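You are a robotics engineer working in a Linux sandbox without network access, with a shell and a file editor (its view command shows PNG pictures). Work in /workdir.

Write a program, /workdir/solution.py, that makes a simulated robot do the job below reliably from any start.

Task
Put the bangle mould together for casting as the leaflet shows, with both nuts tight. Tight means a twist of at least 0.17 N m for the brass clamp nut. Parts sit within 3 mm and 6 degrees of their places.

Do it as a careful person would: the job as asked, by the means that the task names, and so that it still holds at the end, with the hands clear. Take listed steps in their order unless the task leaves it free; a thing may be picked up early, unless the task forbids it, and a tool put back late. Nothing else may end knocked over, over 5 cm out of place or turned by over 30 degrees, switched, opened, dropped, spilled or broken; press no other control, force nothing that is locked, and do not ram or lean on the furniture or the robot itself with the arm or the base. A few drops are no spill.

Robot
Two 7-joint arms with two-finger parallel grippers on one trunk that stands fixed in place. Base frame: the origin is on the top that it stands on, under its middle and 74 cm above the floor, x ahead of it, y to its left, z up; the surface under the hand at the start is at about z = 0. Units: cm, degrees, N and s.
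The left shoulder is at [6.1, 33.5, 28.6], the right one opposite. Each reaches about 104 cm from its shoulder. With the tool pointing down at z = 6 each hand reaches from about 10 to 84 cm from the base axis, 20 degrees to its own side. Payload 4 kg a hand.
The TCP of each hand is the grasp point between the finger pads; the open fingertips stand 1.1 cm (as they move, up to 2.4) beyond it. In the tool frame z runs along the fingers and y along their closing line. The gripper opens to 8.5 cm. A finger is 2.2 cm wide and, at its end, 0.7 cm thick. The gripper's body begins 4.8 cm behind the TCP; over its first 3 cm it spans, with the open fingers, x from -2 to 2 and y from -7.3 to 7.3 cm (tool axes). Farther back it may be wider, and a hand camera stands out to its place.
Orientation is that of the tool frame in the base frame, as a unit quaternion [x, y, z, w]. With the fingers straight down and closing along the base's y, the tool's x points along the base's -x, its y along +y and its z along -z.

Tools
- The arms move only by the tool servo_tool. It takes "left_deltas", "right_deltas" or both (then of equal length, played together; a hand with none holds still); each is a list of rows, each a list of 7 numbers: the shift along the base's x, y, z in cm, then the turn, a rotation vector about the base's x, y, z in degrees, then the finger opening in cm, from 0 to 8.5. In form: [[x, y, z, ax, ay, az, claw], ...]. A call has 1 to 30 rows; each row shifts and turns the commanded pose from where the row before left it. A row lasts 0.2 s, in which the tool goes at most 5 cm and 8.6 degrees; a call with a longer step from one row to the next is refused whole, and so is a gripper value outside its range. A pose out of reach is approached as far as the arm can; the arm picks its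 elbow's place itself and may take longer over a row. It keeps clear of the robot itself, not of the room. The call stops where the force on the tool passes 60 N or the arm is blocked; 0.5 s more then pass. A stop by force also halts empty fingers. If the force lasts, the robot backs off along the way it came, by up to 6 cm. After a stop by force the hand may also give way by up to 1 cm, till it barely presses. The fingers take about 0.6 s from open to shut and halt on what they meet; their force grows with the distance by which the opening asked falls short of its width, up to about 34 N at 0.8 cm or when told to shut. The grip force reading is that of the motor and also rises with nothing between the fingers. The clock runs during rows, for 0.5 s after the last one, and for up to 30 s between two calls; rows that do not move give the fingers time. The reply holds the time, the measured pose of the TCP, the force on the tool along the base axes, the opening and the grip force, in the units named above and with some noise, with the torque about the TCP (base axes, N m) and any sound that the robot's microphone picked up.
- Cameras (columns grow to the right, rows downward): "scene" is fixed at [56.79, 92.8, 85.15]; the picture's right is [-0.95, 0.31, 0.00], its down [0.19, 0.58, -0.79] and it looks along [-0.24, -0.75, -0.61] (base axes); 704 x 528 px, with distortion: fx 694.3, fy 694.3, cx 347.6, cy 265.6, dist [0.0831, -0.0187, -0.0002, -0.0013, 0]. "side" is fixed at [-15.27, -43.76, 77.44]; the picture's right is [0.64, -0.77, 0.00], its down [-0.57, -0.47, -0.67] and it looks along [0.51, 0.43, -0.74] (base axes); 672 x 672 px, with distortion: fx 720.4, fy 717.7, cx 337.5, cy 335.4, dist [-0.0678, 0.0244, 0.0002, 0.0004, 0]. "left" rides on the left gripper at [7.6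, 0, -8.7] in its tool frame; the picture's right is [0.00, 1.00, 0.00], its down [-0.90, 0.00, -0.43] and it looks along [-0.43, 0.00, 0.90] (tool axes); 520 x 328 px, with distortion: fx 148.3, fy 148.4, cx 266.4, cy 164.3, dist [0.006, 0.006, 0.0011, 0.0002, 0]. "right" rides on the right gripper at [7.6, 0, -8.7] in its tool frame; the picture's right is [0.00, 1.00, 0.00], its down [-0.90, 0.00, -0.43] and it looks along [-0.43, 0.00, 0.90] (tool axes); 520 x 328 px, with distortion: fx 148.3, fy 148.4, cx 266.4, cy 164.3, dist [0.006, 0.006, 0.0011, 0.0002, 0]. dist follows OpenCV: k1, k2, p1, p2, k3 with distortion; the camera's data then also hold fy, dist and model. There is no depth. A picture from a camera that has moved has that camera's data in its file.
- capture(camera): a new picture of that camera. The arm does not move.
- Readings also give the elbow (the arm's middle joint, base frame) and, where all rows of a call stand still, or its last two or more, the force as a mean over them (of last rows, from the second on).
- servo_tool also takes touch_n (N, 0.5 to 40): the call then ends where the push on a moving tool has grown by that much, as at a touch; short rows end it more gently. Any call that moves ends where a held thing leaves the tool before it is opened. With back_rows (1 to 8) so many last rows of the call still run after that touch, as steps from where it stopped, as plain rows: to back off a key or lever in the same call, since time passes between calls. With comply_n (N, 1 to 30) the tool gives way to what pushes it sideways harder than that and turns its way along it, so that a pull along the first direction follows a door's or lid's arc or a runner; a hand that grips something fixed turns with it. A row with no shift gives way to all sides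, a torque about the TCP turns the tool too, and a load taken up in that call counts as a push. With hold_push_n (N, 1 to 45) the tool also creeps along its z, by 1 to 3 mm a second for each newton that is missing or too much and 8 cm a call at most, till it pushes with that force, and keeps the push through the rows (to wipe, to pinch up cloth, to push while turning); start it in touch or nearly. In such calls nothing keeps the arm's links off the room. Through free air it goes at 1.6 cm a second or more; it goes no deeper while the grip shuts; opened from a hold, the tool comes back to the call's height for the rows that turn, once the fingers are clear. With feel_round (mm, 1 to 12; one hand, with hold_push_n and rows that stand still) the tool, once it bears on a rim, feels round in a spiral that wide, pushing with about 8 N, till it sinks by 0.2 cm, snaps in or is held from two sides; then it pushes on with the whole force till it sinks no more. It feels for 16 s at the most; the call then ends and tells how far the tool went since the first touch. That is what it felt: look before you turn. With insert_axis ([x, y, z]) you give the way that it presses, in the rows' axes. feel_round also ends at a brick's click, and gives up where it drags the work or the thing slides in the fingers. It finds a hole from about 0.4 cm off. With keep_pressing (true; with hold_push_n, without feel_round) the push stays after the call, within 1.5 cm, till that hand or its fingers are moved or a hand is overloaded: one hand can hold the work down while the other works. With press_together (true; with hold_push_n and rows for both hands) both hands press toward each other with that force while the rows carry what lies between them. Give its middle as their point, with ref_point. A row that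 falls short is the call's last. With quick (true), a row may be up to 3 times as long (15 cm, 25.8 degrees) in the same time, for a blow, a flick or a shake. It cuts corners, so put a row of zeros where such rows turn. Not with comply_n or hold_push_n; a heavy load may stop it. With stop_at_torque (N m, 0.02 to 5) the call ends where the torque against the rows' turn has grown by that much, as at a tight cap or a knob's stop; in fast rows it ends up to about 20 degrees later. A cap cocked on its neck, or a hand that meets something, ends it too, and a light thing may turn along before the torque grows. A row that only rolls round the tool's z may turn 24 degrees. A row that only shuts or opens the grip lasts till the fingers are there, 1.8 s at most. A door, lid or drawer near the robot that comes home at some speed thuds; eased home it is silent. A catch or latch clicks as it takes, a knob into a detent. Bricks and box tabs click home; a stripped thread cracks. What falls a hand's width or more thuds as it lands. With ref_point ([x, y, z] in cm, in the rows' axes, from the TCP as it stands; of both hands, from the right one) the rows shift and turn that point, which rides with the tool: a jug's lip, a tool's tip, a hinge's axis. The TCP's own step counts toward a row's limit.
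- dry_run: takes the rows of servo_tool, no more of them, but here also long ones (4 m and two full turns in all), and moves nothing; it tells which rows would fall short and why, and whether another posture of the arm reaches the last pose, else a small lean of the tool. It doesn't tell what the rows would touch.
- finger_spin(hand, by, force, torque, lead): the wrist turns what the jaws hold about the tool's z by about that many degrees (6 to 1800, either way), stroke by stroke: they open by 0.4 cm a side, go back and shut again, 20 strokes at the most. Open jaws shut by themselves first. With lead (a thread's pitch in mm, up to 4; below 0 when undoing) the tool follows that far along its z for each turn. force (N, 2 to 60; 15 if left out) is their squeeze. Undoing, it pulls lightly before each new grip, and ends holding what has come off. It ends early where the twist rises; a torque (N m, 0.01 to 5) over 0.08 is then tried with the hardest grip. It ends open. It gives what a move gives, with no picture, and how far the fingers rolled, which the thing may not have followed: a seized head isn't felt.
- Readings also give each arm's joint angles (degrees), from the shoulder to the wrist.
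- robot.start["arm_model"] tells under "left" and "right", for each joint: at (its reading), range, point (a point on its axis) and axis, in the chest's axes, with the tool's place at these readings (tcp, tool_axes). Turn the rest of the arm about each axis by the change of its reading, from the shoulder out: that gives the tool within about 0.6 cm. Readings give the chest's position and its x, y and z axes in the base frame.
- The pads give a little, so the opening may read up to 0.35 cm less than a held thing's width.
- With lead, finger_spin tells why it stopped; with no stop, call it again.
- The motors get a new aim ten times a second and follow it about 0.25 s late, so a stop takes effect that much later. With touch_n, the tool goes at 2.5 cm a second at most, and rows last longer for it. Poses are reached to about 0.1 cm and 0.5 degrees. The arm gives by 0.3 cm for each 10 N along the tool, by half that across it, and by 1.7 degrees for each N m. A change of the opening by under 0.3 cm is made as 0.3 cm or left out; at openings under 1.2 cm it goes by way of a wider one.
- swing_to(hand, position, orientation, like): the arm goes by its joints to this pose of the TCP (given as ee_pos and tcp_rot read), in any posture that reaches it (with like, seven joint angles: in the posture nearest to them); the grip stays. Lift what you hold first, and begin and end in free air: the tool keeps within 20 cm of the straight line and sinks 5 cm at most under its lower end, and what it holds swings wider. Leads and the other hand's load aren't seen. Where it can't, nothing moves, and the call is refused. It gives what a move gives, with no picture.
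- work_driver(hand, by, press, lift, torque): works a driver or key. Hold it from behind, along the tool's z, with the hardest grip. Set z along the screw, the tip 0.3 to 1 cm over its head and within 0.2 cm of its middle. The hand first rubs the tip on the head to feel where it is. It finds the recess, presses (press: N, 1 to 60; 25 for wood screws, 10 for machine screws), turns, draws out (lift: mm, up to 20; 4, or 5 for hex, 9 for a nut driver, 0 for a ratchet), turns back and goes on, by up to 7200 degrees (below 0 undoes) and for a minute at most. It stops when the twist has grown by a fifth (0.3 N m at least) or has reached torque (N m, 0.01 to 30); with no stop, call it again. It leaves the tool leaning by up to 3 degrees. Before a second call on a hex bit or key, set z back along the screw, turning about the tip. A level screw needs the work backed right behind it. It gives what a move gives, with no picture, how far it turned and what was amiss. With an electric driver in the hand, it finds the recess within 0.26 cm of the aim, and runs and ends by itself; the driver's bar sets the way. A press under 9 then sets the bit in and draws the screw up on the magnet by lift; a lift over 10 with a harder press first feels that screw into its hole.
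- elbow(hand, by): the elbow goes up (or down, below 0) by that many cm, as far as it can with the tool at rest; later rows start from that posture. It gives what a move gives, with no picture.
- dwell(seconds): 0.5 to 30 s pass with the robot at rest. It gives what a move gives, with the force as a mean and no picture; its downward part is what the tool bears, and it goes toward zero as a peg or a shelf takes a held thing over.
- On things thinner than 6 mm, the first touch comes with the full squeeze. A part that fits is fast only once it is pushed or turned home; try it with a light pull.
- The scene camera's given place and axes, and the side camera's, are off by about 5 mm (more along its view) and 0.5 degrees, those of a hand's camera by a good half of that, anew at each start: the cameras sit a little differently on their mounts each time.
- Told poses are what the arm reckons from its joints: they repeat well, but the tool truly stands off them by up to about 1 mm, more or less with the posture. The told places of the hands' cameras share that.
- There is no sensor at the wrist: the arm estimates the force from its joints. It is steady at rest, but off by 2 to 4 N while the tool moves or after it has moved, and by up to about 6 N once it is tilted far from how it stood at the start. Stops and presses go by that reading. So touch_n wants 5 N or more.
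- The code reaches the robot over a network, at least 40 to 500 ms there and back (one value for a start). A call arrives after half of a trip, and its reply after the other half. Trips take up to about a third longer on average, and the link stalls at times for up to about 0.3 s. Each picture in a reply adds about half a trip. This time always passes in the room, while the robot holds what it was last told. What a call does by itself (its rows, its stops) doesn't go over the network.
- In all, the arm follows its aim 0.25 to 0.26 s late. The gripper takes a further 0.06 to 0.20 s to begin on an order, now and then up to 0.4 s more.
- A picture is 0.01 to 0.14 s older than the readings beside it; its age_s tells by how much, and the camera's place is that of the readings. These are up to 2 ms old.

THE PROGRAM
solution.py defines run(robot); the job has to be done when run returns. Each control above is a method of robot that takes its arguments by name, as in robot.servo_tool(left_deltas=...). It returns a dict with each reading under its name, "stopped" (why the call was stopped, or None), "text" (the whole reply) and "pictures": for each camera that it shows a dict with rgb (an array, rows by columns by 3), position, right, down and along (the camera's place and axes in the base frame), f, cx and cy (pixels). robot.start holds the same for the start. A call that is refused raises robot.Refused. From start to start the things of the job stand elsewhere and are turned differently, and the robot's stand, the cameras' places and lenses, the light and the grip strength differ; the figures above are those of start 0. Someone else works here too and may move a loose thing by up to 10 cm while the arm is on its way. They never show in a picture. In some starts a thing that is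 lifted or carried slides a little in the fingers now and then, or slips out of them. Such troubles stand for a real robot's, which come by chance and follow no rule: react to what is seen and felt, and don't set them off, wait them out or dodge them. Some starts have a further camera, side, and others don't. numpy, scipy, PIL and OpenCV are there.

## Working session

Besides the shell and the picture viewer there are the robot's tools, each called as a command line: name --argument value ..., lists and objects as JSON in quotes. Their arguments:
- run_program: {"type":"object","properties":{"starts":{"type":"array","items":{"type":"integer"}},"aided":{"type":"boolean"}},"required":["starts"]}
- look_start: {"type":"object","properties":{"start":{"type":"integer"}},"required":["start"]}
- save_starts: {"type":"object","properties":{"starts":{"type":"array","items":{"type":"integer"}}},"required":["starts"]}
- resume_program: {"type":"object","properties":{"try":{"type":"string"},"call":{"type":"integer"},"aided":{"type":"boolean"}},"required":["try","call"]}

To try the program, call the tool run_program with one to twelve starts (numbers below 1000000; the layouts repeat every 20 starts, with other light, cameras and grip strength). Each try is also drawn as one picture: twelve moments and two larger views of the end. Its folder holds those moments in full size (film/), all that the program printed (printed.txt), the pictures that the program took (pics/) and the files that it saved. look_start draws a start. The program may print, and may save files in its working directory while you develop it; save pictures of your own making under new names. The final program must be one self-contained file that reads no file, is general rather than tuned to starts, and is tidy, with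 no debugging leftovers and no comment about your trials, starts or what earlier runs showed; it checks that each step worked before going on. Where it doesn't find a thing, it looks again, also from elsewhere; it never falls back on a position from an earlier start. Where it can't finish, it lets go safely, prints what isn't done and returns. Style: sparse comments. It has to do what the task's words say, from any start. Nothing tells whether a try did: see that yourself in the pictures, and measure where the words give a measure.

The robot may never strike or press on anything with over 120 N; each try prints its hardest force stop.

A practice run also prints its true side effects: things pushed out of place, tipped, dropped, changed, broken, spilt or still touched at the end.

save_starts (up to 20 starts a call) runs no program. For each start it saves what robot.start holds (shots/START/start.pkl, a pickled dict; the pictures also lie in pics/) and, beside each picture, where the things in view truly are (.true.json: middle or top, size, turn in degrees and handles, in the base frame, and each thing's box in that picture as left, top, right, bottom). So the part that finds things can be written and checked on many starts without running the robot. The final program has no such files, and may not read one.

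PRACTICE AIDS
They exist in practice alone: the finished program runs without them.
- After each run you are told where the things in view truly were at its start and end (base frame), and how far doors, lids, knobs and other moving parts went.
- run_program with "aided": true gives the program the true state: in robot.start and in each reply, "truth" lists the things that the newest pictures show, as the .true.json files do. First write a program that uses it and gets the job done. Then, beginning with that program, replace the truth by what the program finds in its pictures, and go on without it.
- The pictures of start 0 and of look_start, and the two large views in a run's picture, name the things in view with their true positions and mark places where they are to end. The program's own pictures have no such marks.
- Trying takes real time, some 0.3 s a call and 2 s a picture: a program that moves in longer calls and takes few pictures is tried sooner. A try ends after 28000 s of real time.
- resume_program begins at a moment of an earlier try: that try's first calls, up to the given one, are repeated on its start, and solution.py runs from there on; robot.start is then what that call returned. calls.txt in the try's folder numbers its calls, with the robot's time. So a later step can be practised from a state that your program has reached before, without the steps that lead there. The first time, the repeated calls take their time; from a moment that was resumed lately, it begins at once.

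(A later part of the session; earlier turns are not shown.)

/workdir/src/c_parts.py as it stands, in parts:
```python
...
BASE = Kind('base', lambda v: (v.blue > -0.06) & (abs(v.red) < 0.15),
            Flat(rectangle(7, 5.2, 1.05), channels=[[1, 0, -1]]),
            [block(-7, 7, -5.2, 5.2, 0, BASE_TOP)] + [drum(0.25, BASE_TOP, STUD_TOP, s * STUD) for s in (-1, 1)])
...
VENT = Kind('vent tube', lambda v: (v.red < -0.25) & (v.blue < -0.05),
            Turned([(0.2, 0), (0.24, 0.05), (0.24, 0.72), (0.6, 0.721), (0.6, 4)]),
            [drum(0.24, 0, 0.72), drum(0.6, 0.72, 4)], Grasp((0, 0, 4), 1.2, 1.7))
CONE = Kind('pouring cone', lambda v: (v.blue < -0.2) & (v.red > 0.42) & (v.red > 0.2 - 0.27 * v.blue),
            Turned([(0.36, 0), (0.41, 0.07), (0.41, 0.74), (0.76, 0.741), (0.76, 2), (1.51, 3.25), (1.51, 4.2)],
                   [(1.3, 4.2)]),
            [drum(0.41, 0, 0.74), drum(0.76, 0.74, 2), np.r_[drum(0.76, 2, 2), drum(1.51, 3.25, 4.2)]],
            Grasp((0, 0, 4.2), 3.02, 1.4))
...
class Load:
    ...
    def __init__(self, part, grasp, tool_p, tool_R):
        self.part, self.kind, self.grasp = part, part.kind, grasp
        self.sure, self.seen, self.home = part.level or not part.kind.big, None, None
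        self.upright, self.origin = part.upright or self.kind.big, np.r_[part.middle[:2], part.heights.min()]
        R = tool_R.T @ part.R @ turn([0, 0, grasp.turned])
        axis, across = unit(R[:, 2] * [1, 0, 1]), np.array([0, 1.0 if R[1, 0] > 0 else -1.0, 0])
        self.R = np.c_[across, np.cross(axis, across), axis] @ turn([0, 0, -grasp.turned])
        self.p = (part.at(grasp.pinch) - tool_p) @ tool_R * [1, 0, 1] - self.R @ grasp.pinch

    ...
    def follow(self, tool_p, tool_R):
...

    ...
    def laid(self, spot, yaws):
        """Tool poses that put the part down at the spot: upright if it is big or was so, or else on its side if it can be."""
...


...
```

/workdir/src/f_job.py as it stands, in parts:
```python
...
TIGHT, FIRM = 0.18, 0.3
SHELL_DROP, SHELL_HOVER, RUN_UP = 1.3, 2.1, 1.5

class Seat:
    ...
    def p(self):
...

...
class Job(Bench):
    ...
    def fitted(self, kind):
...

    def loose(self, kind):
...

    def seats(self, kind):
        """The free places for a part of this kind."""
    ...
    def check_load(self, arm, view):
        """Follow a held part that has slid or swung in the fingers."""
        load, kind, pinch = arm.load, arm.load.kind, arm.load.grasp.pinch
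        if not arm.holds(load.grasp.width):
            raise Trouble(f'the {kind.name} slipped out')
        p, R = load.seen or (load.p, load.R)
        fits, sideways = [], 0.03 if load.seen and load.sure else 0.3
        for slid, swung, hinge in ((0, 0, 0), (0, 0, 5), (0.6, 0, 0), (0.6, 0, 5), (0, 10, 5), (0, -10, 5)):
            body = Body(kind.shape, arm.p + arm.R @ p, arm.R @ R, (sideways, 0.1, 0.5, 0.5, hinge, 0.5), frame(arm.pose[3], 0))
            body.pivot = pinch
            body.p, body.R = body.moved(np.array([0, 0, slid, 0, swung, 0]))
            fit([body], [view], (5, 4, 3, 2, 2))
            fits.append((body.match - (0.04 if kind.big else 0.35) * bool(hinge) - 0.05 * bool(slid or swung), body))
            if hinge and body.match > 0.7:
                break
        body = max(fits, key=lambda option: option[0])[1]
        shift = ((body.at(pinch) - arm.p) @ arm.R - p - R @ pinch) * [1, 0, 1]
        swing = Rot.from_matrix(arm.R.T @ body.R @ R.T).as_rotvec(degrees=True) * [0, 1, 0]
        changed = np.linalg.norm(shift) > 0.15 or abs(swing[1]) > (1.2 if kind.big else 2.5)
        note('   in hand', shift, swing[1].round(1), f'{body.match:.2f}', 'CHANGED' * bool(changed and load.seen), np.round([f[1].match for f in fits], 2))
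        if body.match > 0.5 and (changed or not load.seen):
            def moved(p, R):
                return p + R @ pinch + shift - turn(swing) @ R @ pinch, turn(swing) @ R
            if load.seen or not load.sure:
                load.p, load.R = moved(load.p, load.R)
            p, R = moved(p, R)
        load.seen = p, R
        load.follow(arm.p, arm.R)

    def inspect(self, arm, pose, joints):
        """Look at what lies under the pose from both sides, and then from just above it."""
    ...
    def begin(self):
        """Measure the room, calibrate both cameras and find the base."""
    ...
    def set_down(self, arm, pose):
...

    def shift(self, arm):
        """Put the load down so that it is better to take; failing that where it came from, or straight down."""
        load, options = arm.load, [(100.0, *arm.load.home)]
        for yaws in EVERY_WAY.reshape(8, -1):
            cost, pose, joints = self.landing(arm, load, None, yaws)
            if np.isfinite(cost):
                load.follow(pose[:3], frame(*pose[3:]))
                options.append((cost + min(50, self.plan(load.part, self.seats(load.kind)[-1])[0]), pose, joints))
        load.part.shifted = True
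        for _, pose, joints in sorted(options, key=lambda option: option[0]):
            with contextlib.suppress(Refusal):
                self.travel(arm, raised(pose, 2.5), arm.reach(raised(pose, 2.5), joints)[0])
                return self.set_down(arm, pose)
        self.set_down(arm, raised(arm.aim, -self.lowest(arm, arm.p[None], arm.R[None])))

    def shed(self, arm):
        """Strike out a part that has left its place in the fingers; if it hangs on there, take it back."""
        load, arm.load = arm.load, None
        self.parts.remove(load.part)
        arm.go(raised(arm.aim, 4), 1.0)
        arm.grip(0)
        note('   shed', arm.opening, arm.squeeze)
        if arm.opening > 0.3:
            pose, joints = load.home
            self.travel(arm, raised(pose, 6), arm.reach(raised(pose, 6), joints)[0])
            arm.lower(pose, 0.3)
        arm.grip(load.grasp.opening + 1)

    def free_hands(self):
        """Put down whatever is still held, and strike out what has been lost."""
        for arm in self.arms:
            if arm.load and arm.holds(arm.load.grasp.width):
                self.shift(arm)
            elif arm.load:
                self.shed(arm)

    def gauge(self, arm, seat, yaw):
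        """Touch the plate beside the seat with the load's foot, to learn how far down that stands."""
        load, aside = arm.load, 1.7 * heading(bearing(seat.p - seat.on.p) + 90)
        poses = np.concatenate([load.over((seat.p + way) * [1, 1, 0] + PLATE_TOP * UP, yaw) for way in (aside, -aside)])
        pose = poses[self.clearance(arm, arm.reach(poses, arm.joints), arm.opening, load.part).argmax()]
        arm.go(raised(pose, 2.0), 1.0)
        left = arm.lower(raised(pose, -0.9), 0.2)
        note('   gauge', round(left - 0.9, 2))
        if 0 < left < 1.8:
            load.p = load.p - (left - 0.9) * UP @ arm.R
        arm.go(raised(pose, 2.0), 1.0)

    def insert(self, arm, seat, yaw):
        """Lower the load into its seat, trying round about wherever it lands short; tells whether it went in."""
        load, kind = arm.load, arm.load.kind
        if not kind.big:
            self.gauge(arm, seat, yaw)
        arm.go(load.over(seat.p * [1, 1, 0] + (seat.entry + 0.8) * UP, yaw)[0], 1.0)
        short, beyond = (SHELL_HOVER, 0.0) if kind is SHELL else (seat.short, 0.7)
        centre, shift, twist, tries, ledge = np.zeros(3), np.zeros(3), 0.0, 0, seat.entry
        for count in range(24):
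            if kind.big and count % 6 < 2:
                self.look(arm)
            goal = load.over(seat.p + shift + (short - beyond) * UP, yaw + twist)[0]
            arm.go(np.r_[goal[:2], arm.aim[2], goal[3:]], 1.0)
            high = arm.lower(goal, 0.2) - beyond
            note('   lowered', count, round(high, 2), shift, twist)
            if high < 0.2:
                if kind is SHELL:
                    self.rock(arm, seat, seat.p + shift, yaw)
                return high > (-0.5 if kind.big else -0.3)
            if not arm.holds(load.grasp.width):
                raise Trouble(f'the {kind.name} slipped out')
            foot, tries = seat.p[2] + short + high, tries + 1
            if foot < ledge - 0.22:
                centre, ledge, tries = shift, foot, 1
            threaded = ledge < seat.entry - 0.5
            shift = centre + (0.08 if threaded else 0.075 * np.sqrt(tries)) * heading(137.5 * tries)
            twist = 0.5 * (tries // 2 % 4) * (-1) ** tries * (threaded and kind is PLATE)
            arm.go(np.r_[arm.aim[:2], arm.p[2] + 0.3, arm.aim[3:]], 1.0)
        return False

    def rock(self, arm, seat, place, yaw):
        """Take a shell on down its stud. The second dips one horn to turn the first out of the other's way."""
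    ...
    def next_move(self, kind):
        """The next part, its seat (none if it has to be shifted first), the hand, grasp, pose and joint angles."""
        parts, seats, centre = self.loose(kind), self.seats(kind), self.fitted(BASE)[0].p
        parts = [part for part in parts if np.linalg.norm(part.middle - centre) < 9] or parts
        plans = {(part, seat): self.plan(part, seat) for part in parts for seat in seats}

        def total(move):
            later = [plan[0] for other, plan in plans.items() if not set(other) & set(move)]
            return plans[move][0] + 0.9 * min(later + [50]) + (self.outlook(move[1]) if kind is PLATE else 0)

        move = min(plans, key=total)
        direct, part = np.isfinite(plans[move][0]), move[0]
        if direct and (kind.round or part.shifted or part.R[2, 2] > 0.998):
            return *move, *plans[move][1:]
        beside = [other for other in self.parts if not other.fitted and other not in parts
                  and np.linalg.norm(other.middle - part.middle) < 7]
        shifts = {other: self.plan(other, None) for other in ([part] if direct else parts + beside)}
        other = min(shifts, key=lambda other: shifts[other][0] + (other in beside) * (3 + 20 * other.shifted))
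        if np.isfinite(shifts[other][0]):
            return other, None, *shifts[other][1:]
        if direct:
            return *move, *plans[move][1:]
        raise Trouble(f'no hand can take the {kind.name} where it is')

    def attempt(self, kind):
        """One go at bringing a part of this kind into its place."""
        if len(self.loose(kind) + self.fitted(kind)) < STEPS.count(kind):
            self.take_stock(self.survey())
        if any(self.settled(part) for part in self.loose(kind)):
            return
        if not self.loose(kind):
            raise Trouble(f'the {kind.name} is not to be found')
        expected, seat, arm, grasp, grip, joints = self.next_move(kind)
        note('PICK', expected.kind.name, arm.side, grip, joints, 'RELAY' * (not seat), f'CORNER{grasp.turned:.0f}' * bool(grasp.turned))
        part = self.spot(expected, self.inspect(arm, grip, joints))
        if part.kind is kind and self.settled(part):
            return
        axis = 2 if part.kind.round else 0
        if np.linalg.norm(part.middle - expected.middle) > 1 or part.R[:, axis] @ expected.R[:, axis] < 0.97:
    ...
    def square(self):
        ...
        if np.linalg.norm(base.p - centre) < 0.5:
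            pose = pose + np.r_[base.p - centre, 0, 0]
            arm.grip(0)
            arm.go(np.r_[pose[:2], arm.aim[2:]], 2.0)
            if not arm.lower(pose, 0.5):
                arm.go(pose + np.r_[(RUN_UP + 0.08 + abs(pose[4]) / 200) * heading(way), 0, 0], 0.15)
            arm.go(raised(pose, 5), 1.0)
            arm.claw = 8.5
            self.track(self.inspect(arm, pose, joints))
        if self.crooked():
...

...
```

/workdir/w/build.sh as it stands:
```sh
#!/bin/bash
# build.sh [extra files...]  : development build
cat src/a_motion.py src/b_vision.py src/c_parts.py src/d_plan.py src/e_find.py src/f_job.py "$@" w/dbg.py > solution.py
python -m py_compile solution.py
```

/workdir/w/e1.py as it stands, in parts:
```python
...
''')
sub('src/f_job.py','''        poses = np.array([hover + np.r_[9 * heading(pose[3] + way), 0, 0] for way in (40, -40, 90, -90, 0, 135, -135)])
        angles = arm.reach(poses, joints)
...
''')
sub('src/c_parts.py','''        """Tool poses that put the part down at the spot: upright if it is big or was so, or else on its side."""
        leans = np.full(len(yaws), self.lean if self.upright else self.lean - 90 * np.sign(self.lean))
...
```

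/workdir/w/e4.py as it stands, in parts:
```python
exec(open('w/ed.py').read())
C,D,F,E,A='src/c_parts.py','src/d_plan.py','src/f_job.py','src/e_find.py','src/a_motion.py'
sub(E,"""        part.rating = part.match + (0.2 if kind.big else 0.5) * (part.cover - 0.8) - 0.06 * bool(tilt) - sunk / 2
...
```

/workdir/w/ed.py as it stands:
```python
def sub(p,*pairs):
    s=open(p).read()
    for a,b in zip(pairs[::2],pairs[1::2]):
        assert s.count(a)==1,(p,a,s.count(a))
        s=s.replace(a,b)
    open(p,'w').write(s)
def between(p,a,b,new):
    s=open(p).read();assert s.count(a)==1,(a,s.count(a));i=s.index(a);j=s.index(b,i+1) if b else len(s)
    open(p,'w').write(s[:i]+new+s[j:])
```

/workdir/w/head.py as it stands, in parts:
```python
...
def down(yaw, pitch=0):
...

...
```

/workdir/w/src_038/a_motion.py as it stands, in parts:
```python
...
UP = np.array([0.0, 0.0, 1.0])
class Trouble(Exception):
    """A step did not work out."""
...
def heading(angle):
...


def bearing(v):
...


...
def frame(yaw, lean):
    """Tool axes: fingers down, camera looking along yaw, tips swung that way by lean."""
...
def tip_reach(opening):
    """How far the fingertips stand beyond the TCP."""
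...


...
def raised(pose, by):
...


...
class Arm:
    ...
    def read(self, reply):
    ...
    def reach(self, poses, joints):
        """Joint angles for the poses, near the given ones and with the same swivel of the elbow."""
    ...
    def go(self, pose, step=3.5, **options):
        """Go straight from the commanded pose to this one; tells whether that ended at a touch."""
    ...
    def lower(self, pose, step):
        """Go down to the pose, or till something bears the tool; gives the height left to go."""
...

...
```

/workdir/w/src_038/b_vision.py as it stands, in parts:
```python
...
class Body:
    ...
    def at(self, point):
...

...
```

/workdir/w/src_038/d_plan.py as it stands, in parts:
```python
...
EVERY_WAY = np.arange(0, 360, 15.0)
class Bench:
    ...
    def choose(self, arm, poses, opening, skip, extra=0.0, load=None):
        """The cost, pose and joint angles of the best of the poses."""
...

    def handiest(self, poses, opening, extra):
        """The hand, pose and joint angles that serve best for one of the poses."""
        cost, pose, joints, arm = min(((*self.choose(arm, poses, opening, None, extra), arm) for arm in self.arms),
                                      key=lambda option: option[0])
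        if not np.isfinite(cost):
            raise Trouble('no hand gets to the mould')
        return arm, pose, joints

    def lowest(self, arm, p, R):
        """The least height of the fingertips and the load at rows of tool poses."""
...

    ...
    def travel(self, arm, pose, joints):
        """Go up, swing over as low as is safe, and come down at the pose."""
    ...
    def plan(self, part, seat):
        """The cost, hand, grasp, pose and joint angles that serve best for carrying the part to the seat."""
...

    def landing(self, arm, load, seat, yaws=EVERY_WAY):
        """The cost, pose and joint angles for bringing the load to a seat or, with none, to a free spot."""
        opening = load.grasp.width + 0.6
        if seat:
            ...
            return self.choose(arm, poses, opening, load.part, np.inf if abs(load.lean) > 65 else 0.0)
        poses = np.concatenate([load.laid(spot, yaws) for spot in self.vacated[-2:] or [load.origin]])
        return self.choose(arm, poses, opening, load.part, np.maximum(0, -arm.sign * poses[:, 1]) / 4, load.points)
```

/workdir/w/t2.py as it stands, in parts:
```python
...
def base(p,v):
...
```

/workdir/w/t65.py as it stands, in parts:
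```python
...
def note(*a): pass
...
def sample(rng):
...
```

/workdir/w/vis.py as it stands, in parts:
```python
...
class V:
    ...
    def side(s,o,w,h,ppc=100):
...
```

View /workdir/w/a.png

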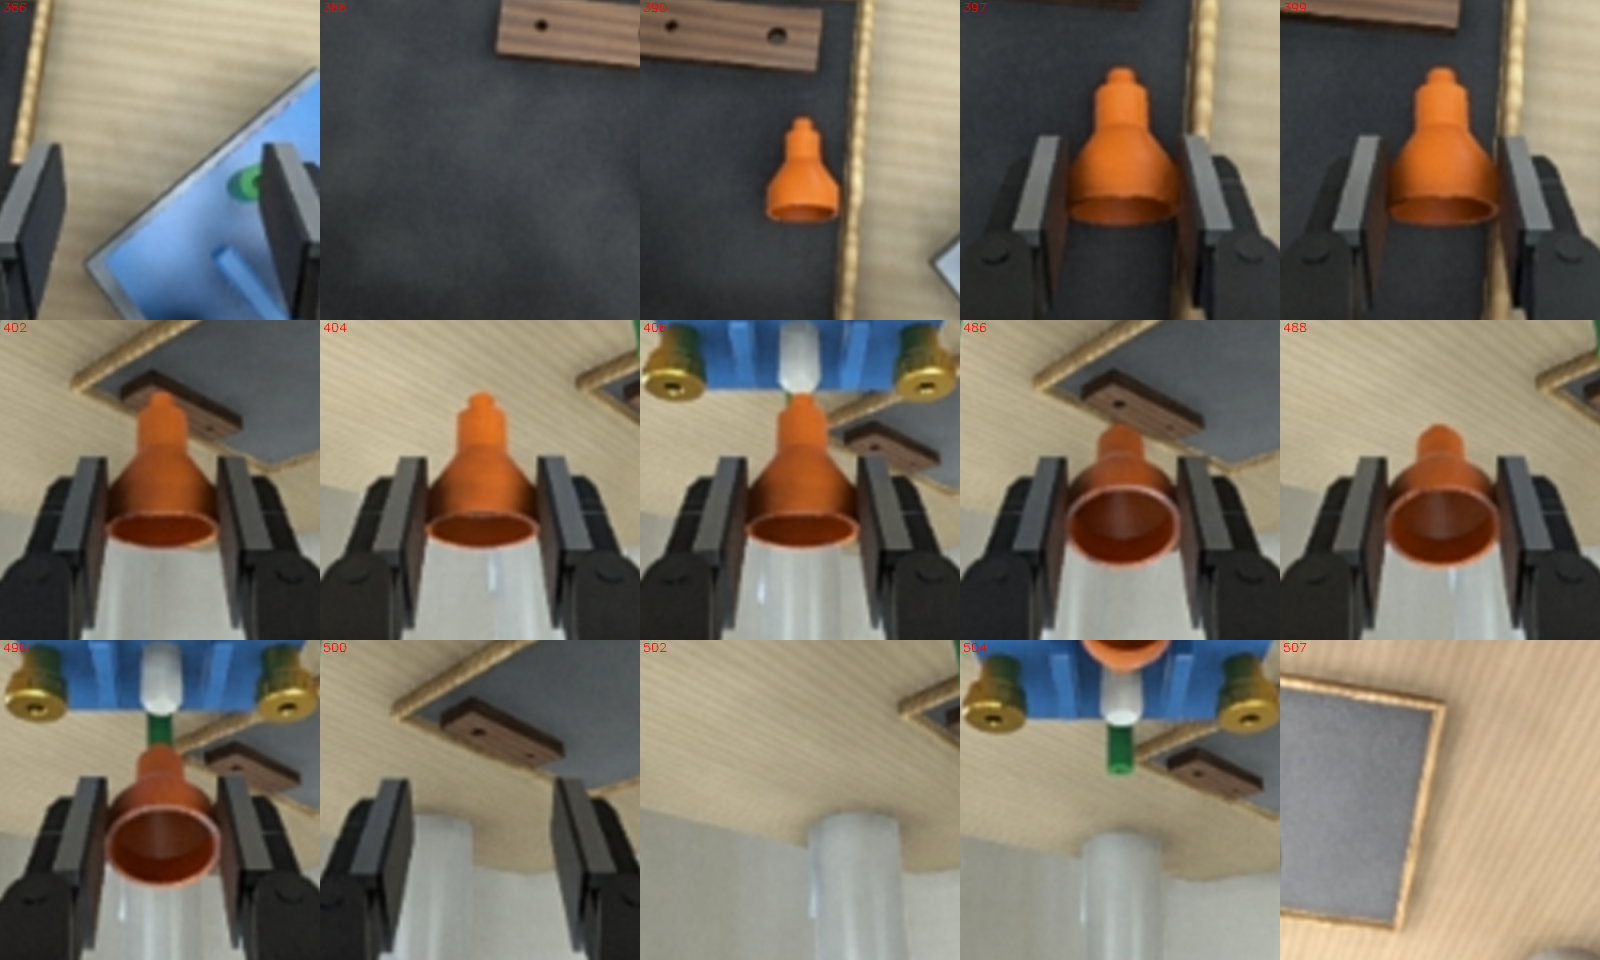

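```bash
cd /workdir; cat > w/t67.py <<'EOF'
import glob,re,collections,numpy as np
D=collections.defaultdict(list)
for f in sorted(glob.glob('runs/02[5-9]*/debug.txt')+glob.glob('runs/03*/debug.txt')):
    cur=None
    for l in open(f):
        m=re.match(r'PICK (.*) (left|right) \[(.*?)\]',l)
        if m: cur=[m[1],abs(float(m[3].split()[4]))>24,[],f[5:-10]]
        m=re.match(r'   in hand .*\[([^\[]*)\]$',l.strip('\n'))
        if m and cur:
            v=np.array(m[1].split(),float);non=max(v[0],v[2]-.05 if len(v)>2 else 0);h=max([v[1]]+[x-.05 for x in v[3:]]);cur[2].append((h-non,h))
        m=re.match(r'   lowered 0 (\S+)',l)
        if m and cur and cur[2]:
            D[cur[0],cur[1]].append((max(cur[2]),float(m[1]),cur[3]));cur[2]=[]
for k,v in D.items():
    if k[0] in('nut','vent tube','pouring cone'):
        print(k,len(v),'first-try:',np.percentile([a[0] for a,h,_ in v if h<.2],[50,90,100]).round(2),'misses:',[(round(a[0],2),a[1],h,n) for a,h,n in v if h>=.2])
EOF
python w/t67.py | sed 's/np.float64//g'
```

```text
('nut', False) 46 first-try: [0.05 0.08 0.11] misses: []
('vent tube', False) 18 first-try: [0.06 0.14 0.15] misses: [((0.03), (0.88), 0.74, '028_start56'), ((0.01), (0.9), 0.7, '038_start84')]
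('pouring cone', False) 19 first-try: [0.05 0.11 0.16] misses: [((0.02), (0.71), 0.74, '038_start90')]
('nut', True) 2 first-try: [0.04 0.04 0.04] misses: []
('vent tube', True) 9 first-try: [0.04 0.1  0.11] misses: [((0.02), (0.88), 0.7, '038_start90')]
('pouring cone', True) 6 first-try: [0.05 0.11 0.12] misses: [((0.06), (0.92), 0.71, '029_start71'), ((0.21), (0.87), 0.7, '038_start83')]
```

```bash
cd /workdir; for r in 028_start56 038_start84 038_start90 029_start71; do w/s.sh $r | grep "vent\|cone" | grep "L:0.7" | cut -c1-200; done
cat > w/e2.py <<'EOF'
exec(open('w/ed.py').read())
sub('src/c_parts.py','''        self.sure, self.seen, self.home = part.level or not part.kind.big, None, None
''','''        self.sure, self.seen, self.home, self.missed = part.level or not part.kind.big, None, None, False
''')
sub('src/d_plan.py','''    def landing(self, arm, load, seat, yaws=EVERY_WAY):
''','''    def spots(self, load):
        """Places that are known to be flat and roomy enough for the load."""
        return self.vacated[-2 * load.kind.big:] or [load.origin]

    def landing(self, arm, load, seat, yaws=EVERY_WAY, spot=None):
''','''        poses = np.concatenate([load.laid(spot, yaws) for spot in self.vacated[-2:] or [load.origin]])
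        return self.choose(arm, poses, opening, load.part, np.maximum(0, -arm.sign * poses[:, 1]) / 4, load.points)
''','''        poses = np.concatenate([load.laid(spot, yaws) for spot in (self.spots(load) if spot is None else [spot])])
        extra = np.maximum(0, -arm.sign * poses[:, 1]) / 4 + 15 * load.headlong
        return self.choose(arm, poses, opening, load.part, extra, load.points)
''','''    def handiest(self, poses, opening, extra):
''','''    def handiest(self, poses, opening, extra, skip=None):
''','''self.choose(arm, poses, opening, None, extra), arm)''','''self.choose(arm, poses, opening, skip, extra), arm)''',
"'no hand gets to the mould'","""f'no hand gets to the {skip.kind.name if skip else "mould"}'""")
between('src/f_job.py','    def shift(self, arm):','    def shed(','''    def shift(self, arm):
        """Put the load down so that it is better to take; failing that where it came from, or straight down."""
        load, options = arm.load, [(100.0, *arm.load.home)]
        landings = [self.landing(arm, load, None, yaws, spot)
                    for spot in self.spots(load) for yaws in EVERY_WAY.reshape(8, -1)]
        for cost, pose, joints in sorted(landings, key=lambda option: option[0]):
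            if cost + 4 < min(option[0] for option in options):
                load.follow(pose[:3], frame(*pose[3:]))
                options.append((cost + min(50, self.plan(load.part, self.seats(load.kind)[-1])[0]), pose, joints))
        load.part.shifted = True
        for cost, pose, joints in sorted(options, key=lambda option: option[0]):
            note('   shift', round(cost, 1), pose)
            if cost > 50:
                self.blocked.append((pose, 3))
            with contextlib.suppress(Refusal):
                self.travel(arm, raised(pose, 2.5), arm.reach(raised(pose, 2.5), joints)[0])
                return self.set_down(arm, pose)
        self.set_down(arm, raised(arm.aim, -self.lowest(arm, arm.p[None], arm.R[None])))

    def stroke(self, arm, pose, by, bearing_on):
        """Come down at the pose with shut fingers and, if they then bear on something or not as asked, go sideways."""
        arm.grip(0)
        arm.go(np.r_[pose[:2], arm.aim[2:]], 2.0)
        if bool(arm.lower(pose, 0.3)) == bearing_on:
            arm.go(arm.aim + np.r_[by, 0, 0], 0.15)
        arm.go(raised(pose, 6), 1.0)
        arm.claw = 8.5

    def drag(self, part):
        """Draw a part that no hand can take away from what is next to it, with the fingertips on its top."""
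        obstacles = self.obstacles(part)
        way = max((heading(way) for way in EVERY_WAY), key=lambda way: np.min(
            np.linalg.norm((obstacles[:, :3] - part.middle - DRAG * way)[:, :2], axis=1) - obstacles[:, 3]))
        points = part.at(part.kind.points)
        top = points[points[:, 2] > points[:, 2].max() - 0.2].mean(0)
        yaws, leans = np.reshape(np.meshgrid(EVERY_WAY, [0.0, -15, 15, -30, 30]), (2, -1))
        poses = np.c_[top + 0.3 * way - tip_reach(0) * frame(yaws, leans)[:, :, 2], yaws, leans]
        arm, pose, joints = self.handiest(poses, 0, abs(leans) / 5, part)
        note('DRAG', arm.side, pose, way)
        seen = self.spot(part, self.inspect(arm, pose, joints))
        if np.linalg.norm(seen.middle - part.middle) < 0.7:
            self.stroke(arm, raised(pose + np.r_[seen.middle - part.middle, 0, 0], -0.6), DRAG * way, True)
            self.spot(seen, self.inspect(arm, pose, joints))

''')
sub('src/f_job.py','''            pose = pose + np.r_[base.p - centre, 0, 0]
            arm.grip(0)
            arm.go(np.r_[pose[:2], arm.aim[2:]], 2.0)
            if not arm.lower(pose, 0.5):
                arm.go(pose + np.r_[(RUN_UP + 0.08 + abs(pose[4]) / 200) * heading(way), 0, 0], 0.15)
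            arm.go(raised(pose, 5), 1.0)
            arm.claw = 8.5
''','''            pose = pose + np.r_[base.p - centre, 0, 0]
            self.stroke(arm, pose, (RUN_UP + 0.08 + abs(pose[4]) / 200) * heading(way), False)
''','SHELL_DROP, SHELL_HOVER, RUN_UP = 1.3, 2.1, 1.5','SHELL_DROP, SHELL_HOVER, RUN_UP, DRAG = 1.3, 2.1, 1.5, 2.2',
'''        if direct:
            return *move, *plans[move][1:]
        raise Trouble(f'no hand can take the {kind.name} where it is')
''','''        return (*move, *plans[move][1:]) if direct else (part,)
''','''        """The next part, its seat (none if it has to be shifted first), the hand, grasp, pose and joint angles."""
''','''        """The next part and, if it can be taken, its seat (none: shift it first), hand, grasp, pose and joint angles."""
''','''        expected, seat, arm, grasp, grip, joints = self.next_move(kind)
''','''        expected, *move = self.next_move(kind)
        if not move:
            self.drag(expected)
            raise Trouble(f'no hand can take the {kind.name} where it is')
        seat, arm, grasp, grip, joints = move
''','''(0.04 if kind.big else 0.35)''','''(0.04 if kind.big or load.missed else 0.35)''',
'''        if 0 < left < 1.8:
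            load.p = load.p - (left - 0.9) * UP @ arm.R
        arm.go(raised(pose, 2.0), 1.0)
''','''        arm.go(raised(pose, 2.0), 1.0)
        if not 0 < left < 1.8:
            raise Trouble(f'the {load.kind.name} sits badly in the fingers')
        load.p = load.p - (left - 0.9) * UP @ arm.R
''','''        for count in range(24):
''','''        for count in range(24 if kind.big or load.missed else 7):
''','''arm.aim[3:]], 1.0)
        return False
''','''arm.aim[3:]], 1.0)
        load.missed = True
        return False
''')
EOF
python w/e2.py; sed -i 's/\\|REVIEW\\|SQUARE"/\\|REVIEW\\|SQUARE\\|DRAG"/; s/    elif w\[2\]==.REVIEW.:/    elif w[2]=="DRAG": s=f"\\n{n} {t} "+r\n&/' w/s.sh; sed -i "s/elif w\[2\]==\"DRAG\": s=f\"\\\\n{n} {t} \"+r/elif w[2]=='DRAG': s=f'\\\\n{n} {t} '+r/" w/s.sh; grep DRAG w/s.sh
python w/t65.py 1 40 1,3,9,10,17,20,23,25,34 | cut -c1-140; python w/t61.py | tail -3
```

```text
#301 1006.8 vent tube r 26,-38 y165 l10 G:-0.04 L:0.7 0.8 0.8 -0.0 
#312 922.5 vent tube r 22,-34 y180 l20 G:-0.01 L:0.7 0.7 -0.0 
#493 1420.2 vent tube r 19,-34 y180 l25 G:-0.04 L:0.7 0.7 -0.0 
#534 1494.0 pouring cone r 18,-12 y255 l0 G:-0.03 L:0.7 0.7 0.7 0.7 -0.0 
#498 1335.9 pouring cone r 17,-29 y-31 l-40 G:-0.06 L:0.7 -0.0 
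w/n.sh $1 "TROUBLE\|PICK\|lowered\|pressed\|CHANGED\|SPIN\|calib\|nut \[\|gauge\|REVIEW\|SQUARE\|DRAG" 400 | python3 -c "
    elif w[2]=='DRAG': s=f'\n{n} {t} '+r
1 8 vent tube  [ 40.9 -10.6   2.1] rel [-8.   0.5  2.1] ax [ 0.  0. -1.] NONE
3 0 vent tube TOP [32.4  3.6  6.1] rel [-0.3 -2.6  6.1] ax [-0. -0. -1.] NONE
9 10 pouring cone  [15.  -3.6  1.9] rel [-6.8  6.8  1.9] ax [-0. -0. -1.] NONE
10 8 nut  [ 30.8 -12.8   1.1] rel [0.1 6.9 1.1] ax [1.  0.1 0.2] NONE
17 4 pouring cone  [34.9  9.3  1.2] rel [1.6 7.3 1.2] ax [1.  0.1 0.2] NONE
20 12 nut  [15.1 10.9  1.1] rel [ 8.9 -1.3  1.1] ax [-0.3 -0.9  0.2] NONE
23 5 vent tube  [19.8 10.8  0.6] rel [-0.2 -6.2  0.6] ax [1.  0.1 0. ] NONE
25 0 pouring cone  [41.9  0.7  1.2] rel [-1.1  7.3  1.2] ax [-1.  -0.1  0.2] NONE
34 6 vent tube  [24.4  3.4  0.6] rel [-8.4 -1.4  0.6] ax [0.2 1.  0. ] NONE
9 of 40
[225. 240. 255.] 0.872919985223453 [ 28.718  34.563   3.323 225.     15.   ] [-14.56   32.738   0.    135.307 -17.391  26.008 -13.854] [29.366 35.211  1.091] [-0.707 -0.707  0.   ] 15.36946016573824
[270. 285. 300.] inf
[315. 330. 345.] inf
```

```bash
cd /workdir; cat > w/t68.py <<'EOF'
import sys;A=sys.argv[:];exec(open('w/t65.py').read().split("if __name__")[0])
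for seed,ids in ((1,(1,3,9,10,17,20,23,25,34)),(2,(2,16,17,30))):
    rng=np.random.default_rng(seed)
    for i in range(40):
        n,job,part,top=sample(rng)
        if i not in ids: continue
        out=[]
        job.inspect=lambda *a:0;job.spot=lambda p,v:p
        def stroke(arm,pose,by,b): part.p=part.p+by*[.5,.5,0];out.append(f'{arm.side[0]} y{pose[3]:.0f} l{pose[4]:.0f} to{bearing(by)-job.fitted(BASE)[0].yaw:.0f}')
        job.stroke=stroke
        for k in range(4):
            try: job.drag(part)
            except Trouble as e: out.append(str(e));break
            if np.isfinite(job.plan(part,None)[0]): out.append('OK');break
        print(seed,i,part.kind.name,top,out,flush=True)
EOF
python w/t68.py
cat > w/dragt.py <<'EOF'


def _assemble(self):
    self.begin()
    part = [p for p in self.loose(VENT) + self.loose(CONE) if not p.upright][0]
    kind = part.kind
    for turn_ in (90, 0, -90):
        part = self.loose(kind)[0]
        way = heading(bearing(part.R[:, 2]) + turn_)
        obstacles = self.obstacles
        self.obstacles = lambda skip: np.r_[obstacles(skip), [np.r_[(part.middle - 1.5 * way) * [1, 1, 0] - 5 * UP, 1.2]]]
        try:
            self.drag(part)
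        except Trouble as t:
            note('TROUBLE', t)
        del self.obstacles
Job.assemble = _assemble
EOF
w/build.sh w/dragt.py
```

```text
1 1 vent tube False ['l y150 l0 to-184', 'OK']
1 3 vent tube True ['r y270 l0 to216', 'OK']
1 9 pouring cone False ['l y150 l15 to-269', 'OK']
1 10 nut False ['l y60 l0 to-274', 'l y150 l0 to-274', 'OK']
1 17 pouring cone False ['r y270 l0 to88', 'OK']
1 20 nut False ['r y330 l0 to5', 'OK']
1 23 vent tube False ['r y240 l0 to273', 'r y330 l0 to273', 'OK']
1 25 pouring cone False ['r y345 l0 to96', 'r y0 l0 to96', 'r y0 l0 to96', 'no hand gets to the pouring cone']
1 34 vent tube False ['r y180 l0 to175', 'r y180 l0 to175', 'OK']
2 2 vent tube True ['r y210 l0 to334', 'OK']
2 16 vent tube True ['r y210 l0 to-208', 'OK']
2 17 nut False ['r y270 l0 to-85', 'OK']
2 30 vent tube False ['l y210 l0 to0', 'l y210 l0 to0', 'OK']
```

```bash
cd /workdir; cat > w/e3.py <<'EOF'
exec(open('w/ed.py').read())
between('src/f_job.py','        obstacles = self.obstacles(part)\n','        yaws, leans','''        obstacles, (foot_x, foot_y, _) = self.obstacles(part), self.leaflet.T

        def room(way):
            goal = (part.middle + DRAG * way)[:2]
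            gaps = np.linalg.norm(obstacles[:, :2] - goal, axis=1) - obstacles[:, 3]
            return min(gaps.min(), np.interp(goal[1], foot_y, foot_x) - goal[0])

        way, points = max(map(heading, EVERY_WAY), key=room), part.at(part.kind.points)
        top = points[points[:, 2] > points[:, 2].max() - 0.2].mean(0)
''')
sub('src/f_job.py','''== bearing_on:
''','''== bearing_on:
            arm.go(raised(arm.aim, -0.1 * bearing_on))
''')
EOF
python w/e3.py; w/build.sh w/dragt.py; python -c "import ast;ast.parse(open('solution.py').read())"
```

```text
(no output)
```

run_program --starts '[3,4]'

```text
start 3: the program ran to its end; ended at 227 s after 89 calls; force stops 0; side effects: none; picture: runs/039_start3/film.png
truly, at the start (base frame, cm): mould base plate middle [36.5, -2.2, 2.5], turned 134.0 degrees; mould core middle [28.2, 19.7, 3.2], turned -85.0 degrees; pink half shell middle [38.6, 25.0, 1.5], turned 101.0 degrees; pink half shell middle [38.8, 15.4, 1.5], turned 95.0 degrees; blue mould plate middle [39.8, -25.0, 1.6], turned -90.0 degrees; orange pouring cone middle [31.7, -17.2, 2.6], turned 81.0 degrees; green vent tube middle [32.4, -22.0, 1.1], turned -89.0 degrees; brass clamp nut middle [32.6, -38.0, 1.3], turned -70.0 degrees; brass clamp nut middle [27.8, -31.1, 1.8], turned -89.0 degrees; leaflet middle [61.6, -3.9, 13.3], turned -86.0 degrees; black felt tray middle [35.8, -25.0, 0.9], turned -90.0 degrees; grey felt tray middle [34.4, 20.2, 0.6], turned -85.0 degrees
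truly, at the end (base frame, cm): mould base plate middle [36.5, -2.2, 2.5], turned 134.0 degrees; mould core middle [28.2, 19.7, 3.2], turned -85.0 degrees; pink half shell middle [38.6, 25.0, 1.5], turned 101.0 degrees; pink half shell middle [38.8, 15.4, 1.5], turned 95.0 degrees; blue mould plate middle [39.8, -24.9, 1.6], turned -90.0 degrees; orange pouring cone middle [31.7, -17.2, 2.6], turned 81.0 degrees; green vent tube middle [32.4, -23.1, 1.1], turned 90.0 degrees; brass clamp nut middle [32.6, -38.0, 1.3], turned -70.0 degrees; brass clamp nut middle [27.8, -31.1, 1.8], turned -89.0 degrees; black felt tray middle [35.8, -24.9, 0.9], turned -90.0 degrees; grey felt tray middle [34.4, 20.2, 0.6], turned -85.0 degrees
The mould is put together and both nuts are tight.

start 4: the program ran to its end; ended at 240 s after 89 calls; force stops 0; side effects: none; picture: runs/039_start4/film.png
truly, at the start (base frame, cm): mould base plate middle [31.7, 2.5, 2.5], turned -13.0 degrees; mould core middle [24.0, 18.4, 3.2], turned -37.0 degrees; pink half shell middle [34.6, 30.9, 1.5], turned -87.0 degrees; pink half shell middle [35.1, 20.5, 1.5], turned 93.0 degrees; blue mould plate middle [35.6, -17.8, 1.6], turned -85.0 degrees; orange pouring cone middle [24.9, -22.5, 1.6], turned 17.0 degrees; green vent tube middle [21.5, -34.0, 2.0], turned -166.0 degrees; brass clamp nut middle [34.6, -33.2, 1.3], turned -25.0 degrees; brass clamp nut middle [29.6, -32.3, 1.3], turned -16.0 degrees; leaflet middle [56.3, 6.5, 13.3], turned -90.0 degrees; black felt tray middle [31.6, -18.1, 0.9], turned -85.0 degrees; grey felt tray middle [30.8, 25.6, 0.6], turned -87.0 degrees
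truly, at the end (base frame, cm): mould base plate middle [31.7, 2.5, 2.5], turned -13.0 degrees; mould core middle [24.0, 18.4, 3.2], turned -37.0 degrees; pink half shell middle [34.6, 30.9, 1.5], turned -87.0 degrees; pink half shell middle [35.1, 20.5, 1.5], turned 93.0 degrees; blue mould plate middle [35.6, -17.8, 1.6], turned -85.0 degrees; orange pouring cone middle [24.6, -21.9, 1.6], turned 26.0 degrees; green vent tube middle [21.5, -34.0, 2.0], turned -166.0 degrees; brass clamp nut middle [34.6, -33.2, 1.3], turned -25.0 degrees; brass clamp nut middle [29.6, -32.3, 1.3], turned -16.0 degrees; grey felt tray middle [30.8, 25.6, 0.6], turned -87.0 degrees; black felt tray middle [31.6, -18.1, 0.9], turned -85.0 degrees; leaflet middle [56.3, 6.5, 13.3], turned -90.0 degrees
The mould is put together and both nuts are tight.
```

```bash
cd /workdir; for s in 3 4; do sed -n '/^DRAG/,$p' runs/039_start$s/debug.txt | grep -v "route\|capture\|swing_to" | cut -c1-135 | awk '/DRAG|locate|TROUBLE|spigot/ || /w 0\.[0-9]/' | cut -c1-120; done
```

```text
DRAG right [ 32.5  -21.62   4.12 285.     0.  ] [-0.87  0.5   0.  ]
   locate vent tube [ 32.32 -22.01   0.94] t90 y0.2 r0.84 m0.78 c0.76; [ 32.32 -22.02   0.95] t90 y0.4 r0.75 m0.77 c0.75
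   spigot 72.99096414689258 3.0090358531074224
  #40 134.3 servo_tool r  [32.52, -21.58, 9.06] F [1.0, 1.1, -2.1] T [-0.22, 0.23, 0.0] w 0.0 29.5 J [23, 20, 0, 133, 0,
  #41 135.3 servo_tool r  [32.47, -21.8, 9.09] F [0.4, 1.2, -0.6] T [-0.31, 0.24, -0.02] w 0.0 29.5 J [22, 20, 0, 133, 0
  #42 139.9 servo_tool r {'touch_n': 7} [32.53, -21.83, 4.0] F [0.9, -1.3, 4.8] T [0.03, 0.28, -0.13] w 0.0 29.8 J [22, 
  #43 140.9 servo_tool r  [32.53, -21.83, 4.0] F [1.0, -1.4, 3.0] T [0.05, 0.26, -0.12] w 0.0 30.9 J [22, 29, 0, 136, 1,
  #44 144.7 servo_tool r  [30.56, -20.83, 4.01] F [3.6, -2.8, 2.7] T [0.28, 0.37, -0.05] w 0.0 29.5 J [26, 29, 0, 138, 0
  #45 146.7 servo_tool r  [32.44, -21.85, 9.45] F [0.3, -0.6, -1.2] T [0.02, 0.13, -0.14] w 0.0 29.4 J [22, 20, -1, 133,
   locate vent tube [ 31.76 -21.72   0.94] t90 y0.0 r0.76 m0.77 c0.78; [ 31.74 -21.71   0.97] t90 y-0.0 r0.73 m0.74 c0.7
   spigot 63.99998060837293 2.000019391627071
DRAG right [ 32.32 -21.89   4.08 285.     0.  ] [ 0.5  -0.87  0.  ]
   locate vent tube [ 31.69 -21.66   1.1 ] t90 y0.0 r0.76 m0.70 c0.76; [ 31.73 -21.68   1.01] t84 y1.5 r0.70 m0.79 c0.76
   spigot 45.999999605966394 7.000000394033609
  #58 168.0 servo_tool r  [32.34, -21.89, 9.08] F [2.2, -1.0, -0.1] T [0.12, 0.47, -0.16] w 0.0 32.7 J [22, 20, -1, 133,
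  #59 169.0 servo_tool r  [32.26, -21.82, 9.06] F [2.6, -1.1, -0.8] T [0.15, 0.48, -0.14] w 0.0 32.8 J [22, 20, -1, 133,
  #60 173.5 servo_tool r {'touch_n': 7} [32.26, -21.84, 4.04] F [0.3, -1.3, 1.1] T [0.11, 0.11, 0.07] w 0.0 32.6 J [22, 
  #61 174.4 servo_tool r  [32.27, -21.83, 4.03] F [1.0, -1.6, 3.3] T [0.11, 0.19, 0.05] w 0.0 30.5 J [22, 29, -1, 136, 2
  #62 178.2 servo_tool r  [33.32, -23.75, 4.02] F [-2.4, -1.0, 2.5] T [0.17, -0.01, -0.08] w 0.0 30.4 J [17, 29, -2, 136
  #63 180.3 servo_tool r  [32.24, -21.83, 9.46] F [1.6, 0.3, -1.1] T [-0.04, 0.35, -0.02] w 0.0 33.1 J [20, 19, -3, 133,
   locate vent tube [ 32.67 -22.64   0.99] t90 y0.6 r0.74 m0.75 c0.77; [ 32.67 -22.64   0.99] t90 y0.4 r0.74 m0.75 c0.76
   spigot 68.99983305831215 -3.9998330583121517
DRAG right [ 33.   -23.02   4.08 270.     0.  ] [-0.26 -0.97  0.  ]
   locate vent tube [ 32.66 -22.65   0.98] t90 y0.5 r0.84 m0.80 c0.74; [ 32.66 -22.65   0.99] t90 y0.4 r0.79 m0.80 c0.76
   spigot 64.99999969884423 -3.9999996988442343
  #76 200.5 servo_tool r  [32.97, -23.05, 9.07] F [1.6, 0.4, -0.9] T [-0.24, 0.35, -0.06] w 0.0 30.6 J [18, 20, -2, 133,
  #77 201.5 servo_tool r  [32.97, -23.05, 9.07] F [1.6, 0.4, -0.9] T [-0.24, 0.35, -0.06] w 0.0 30.9 J [18, 20, -2, 133,
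  #78 206.0 servo_tool r {'touch_n': 7} [33.01, -23.02, 4.01] F [1.2, 0.0, 1.4] T [-0.08, 0.3, -0.03] w 0.0 30.7 J [19, 
  #79 207.0 servo_tool r  [33.01, -23.02, 4.01] F [0.9, -0.2, 3.7] T [-0.08, 0.31, -0.04] w 0.0 31.0 J [19, 29, -2, 135,
  #80 210.8 servo_tool r  [32.34, -25.08, 3.9] F [2.2, 0.5, -1.4] T [-0.24, 0.36, -0.03] w 0.0 30.7 J [15, 29, -2, 138, 
  #81 212.8 servo_tool r  [32.94, -23.01, 9.5] F [-0.1, 0.8, 1.6] T [-0.12, 0.15, -0.04] w 0.0 29.9 J [17, 20, -4, 132, 
   locate vent tube [ 32.43 -23.13   1.  ] t90 y0.5 r0.72 m0.74 c0.76; [ 32.46 -22.73   1.86] t90 y0.5 r0.62 m0.54 c0.78
   spigot 68.99999705998725 -3.999997059987258
DRAG right [ 25.92 -23.74   5.9  210.    15.  ] [1. 0. 0.]
   locate pouring cone [ 24.81 -22.7    1.61] t76 y-83.6 r0.98 m0.84 c0.92; [ 24.81 -22.7    1.61] t76 y-83.7 r0.89 m0.8
  #40 143.8 servo_tool r  [25.91, -23.79, 10.9] F [-1.0, 0.1, -0.4] T [-0.01, -0.1, 0.07] w 0.0 17.9 J [23, 20, -4, 130,
  #41 144.8 servo_tool r  [25.91, -23.78, 10.91] F [-0.9, 0.1, -0.5] T [0.0, -0.09, 0.06] w 0.0 18.0 J [23, 20, -4, 130,
  #42 149.4 servo_tool r {'touch_n': 7} [25.89, -23.79, 5.83] F [0.3, -1.3, 0.5] T [0.19, 0.03, 0.01] w 0.0 17.4 J [24, 
  #43 150.4 servo_tool r  [25.89, -23.8, 5.82] F [-0.2, -1.2, 2.3] T [0.16, 0.02, 0.02] w 0.0 17.6 J [24, 29, -3, 133, 4
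  #44 154.3 servo_tool r  [28.19, -23.79, 5.71] F [-2.3, 0.1, 0.1] T [-0.08, -0.19, 0.21] w 0.0 17.5 J [22, 30, -3, 130,
  #45 156.3 servo_tool r  [25.88, -23.8, 11.32] F [0.3, 0.0, -1.5] T [0.06, 0.03, 0.05] w 0.0 18.0 J [23, 20, -4, 130, 3
   locate pouring cone [ 24.88 -22.71   1.62] t76 y-87.1 r1.02 m0.88 c0.92; [ 24.88 -22.71   1.62] t76 y-87.1 r0.94 m0.8
DRAG right [ 25.55 -24.08   5.9  210.    15.  ] [-0. -1.  0.]
   locate pouring cone [ 24.88 -22.71   1.64] t76 y-87.0 r0.90 m0.82 c0.80; [ 24.88 -22.71   1.64] t76 y-87.0 r0.82 m0.8
  #58 178.2 servo_tool r  [25.51, -24.08, 10.88] F [0.0, 0.8, -0.6] T [-0.08, -0.03, 0.14] w 0.0 17.7 J [22, 20, -5, 131
  #59 179.2 servo_tool r  [25.51, -24.08, 10.87] F [0.0, 0.7, -0.5] T [-0.07, -0.03, 0.14] w 0.0 17.5 J [22, 20, -5, 131
  #60 183.7 servo_tool r {'touch_n': 7} [25.6, -24.1, 5.94] F [0.1, 0.2, 2.9] T [0.11, 0.0, 0.05] w 0.0 17.5 J [22, 28, 
  #61 184.7 servo_tool r  [25.57, -24.0, 5.91] F [0.8, -0.7, 4.2] T [0.13, 0.02, 0.08] w 0.0 12.0 J [23, 28, -4, 134, 5,
  #62 188.5 servo_tool r  [25.55, -26.28, 5.8] F [-0.1, 1.0, -1.0] T [-0.12, 0.04, 0.16] w 0.0 18.1 J [19, 28, -3, 136, 
  #63 190.6 servo_tool r  [25.53, -24.07, 11.26] F [1.2, 0.4, -1.1] T [0.0, 0.06, 0.03] w 0.0 18.1 J [21, 19, -6, 131, 4
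   locate pouring cone [ 25.25 -22.28   1.6 ] t76 y-99.3 r0.82 m0.83 c0.77; [ 24.96 -22.37   1.42] t69 y-89.1 r0.35 m0.3
DRAG right [ 25.19 -23.24   5.9  210.    15.  ] [-0.97  0.26  0.  ]
   locate pouring cone [ 25.3  -22.29   1.69] t76 y-99.4 r0.99 m0.85 c0.91; [ 25.3  -22.29   1.68] t76 y-99.4 r0.90 m0.8
  #76 213.8 servo_tool r  [25.19, -23.27, 10.93] F [-1.6, 0.1, -0.2] T [0.0, -0.16, 0.17] w 0.0 17.4 J [22, 20, -7, 131,
  #77 214.8 servo_tool r  [25.19, -23.27, 10.93] F [-1.6, 0.1, -0.2] T [-0.01, -0.17, 0.17] w 0.0 18.1 J [22, 20, -7, 13
  #78 219.4 servo_tool r {'touch_n': 7} [25.29, -23.28, 5.92] F [0.9, -1.0, 1.7] T [0.22, 0.05, 0.0] w 0.0 17.6 J [24, 2
  #79 220.4 servo_tool r  [25.29, -23.28, 5.91] F [0.6, -1.1, 3.3] T [0.22, 0.06, 0.0] w 0.0 17.6 J [24, 28, -4, 134, 5,
  #80 224.2 servo_tool r  [23.2, -22.66, 5.89] F [2.0, -1.0, 2.1] T [0.28, 0.34, -0.08] w 0.0 18.0 J [27, 28, -5, 136, 4
  #81 226.3 servo_tool r  [25.26, -23.22, 11.31] F [0.2, -1.0, -1.5] T [0.09, 0.19, -0.1] w 0.0 17.7 J [23, 19, -6, 130,
   locate pouring cone [ 24.47 -22.13   1.6 ] t76 y-103.9 r0.89 m0.84 c0.91; [ 25.15 -22.33   2.85] t76 y-100.0 r0.34 m0
```

```bash
cd /workdir; cat > w/e4.py <<'EOF'
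exec(open('w/ed.py').read())
between('src/f_job.py','    def stroke(','    def shed(','''    def stroke(self, arm, pose, by, may_touch):
        """Come down at the pose with shut fingers and go sideways from there."""
        arm.grip(0)
        arm.go(np.r_[pose[:2], arm.aim[2:]], 2.0)
        if not arm.lower(pose, 0.3) or may_touch:
            arm.go(arm.aim + np.r_[by, 0, 0], 0.15)
        arm.go(raised(arm.aim - np.r_[0.3 * by, 0, 0], 6), 1.0)
        arm.claw = 8.5

    def drag(self, part):
        """Draw a part that no hand can take away from what is next to it, with the fingertips on or behind its top."""
        obstacles, (foot_x, foot_y, _) = self.obstacles(part), self.leaflet.T

        def room(way):
            goal = (part.middle + DRAG * way)[:2]
            gaps = np.linalg.norm(obstacles[:, :2] - goal, axis=1) - obstacles[:, 3]
            return min(gaps.min(), np.interp(goal[1], foot_y, foot_x) - goal[0])

        way, points = max(map(heading, EVERY_WAY), key=room), part.at(part.kind.points)
        top = points[points[:, 2] > points[:, 2].max() - 0.2].mean(0)
        yaws, leans, backs = np.reshape(np.meshgrid(EVERY_WAY, [0.0, -15, 15, -30, 30], [1.6, 0.8, -0.3]), (3, -1))
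        poses = np.c_[top - np.outer(backs, way) - tip_reach(0) * frame(yaws, leans)[:, :, 2], yaws, leans]
        arm, pose, joints = self.handiest(poses, 0, abs(leans) / 5 - 5 * backs, part)
        note('DRAG', arm.side, pose, way)
        seen = self.spot(part, self.inspect(arm, pose, joints))
        if np.linalg.norm(seen.middle - part.middle) < 0.7:
            self.stroke(arm, raised(pose + np.r_[seen.middle - part.middle, 0, 0], -0.8), DRAG * way, True)
            self.spot(seen, self.inspect(arm, pose, joints))

''')
sub('src/f_job.py','1.3, 2.1, 1.5, 2.2','1.3, 2.1, 1.5, 3.0')
EOF
python w/e4.py; python w/t68.py; w/build.sh w/dragt.py
```

```text
1 1 vent tube False ['l y135 l0 to-184', 'OK']
1 3 vent tube True ['r y270 l0 to186', 'OK']
1 9 pouring cone False ['l y165 l0 to-269', 'OK']
1 10 nut False ['l y60 l0 to-274', 'OK']
1 17 pouring cone False ['r y255 l0 to88', 'OK']
1 20 nut False ['r y330 l0 to5', 'OK']
1 23 vent tube False ['r y240 l0 to273', 'r y240 l0 to273', 'OK']
1 25 pouring cone False ['r y345 l0 to21', 'r y345 l0 to21', 'r y345 l0 to6', 'r y330 l0 to6']
1 34 vent tube False ['r y180 l0 to175', 'OK']
2 2 vent tube True ['l y150 l0 to274', 'OK']
2 16 vent tube True ['r y225 l0 to-88', 'OK']
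2 17 nut False ['r y270 l0 to-85', 'OK']
2 30 vent tube False ['l y150 l0 to0', 'OK']
```

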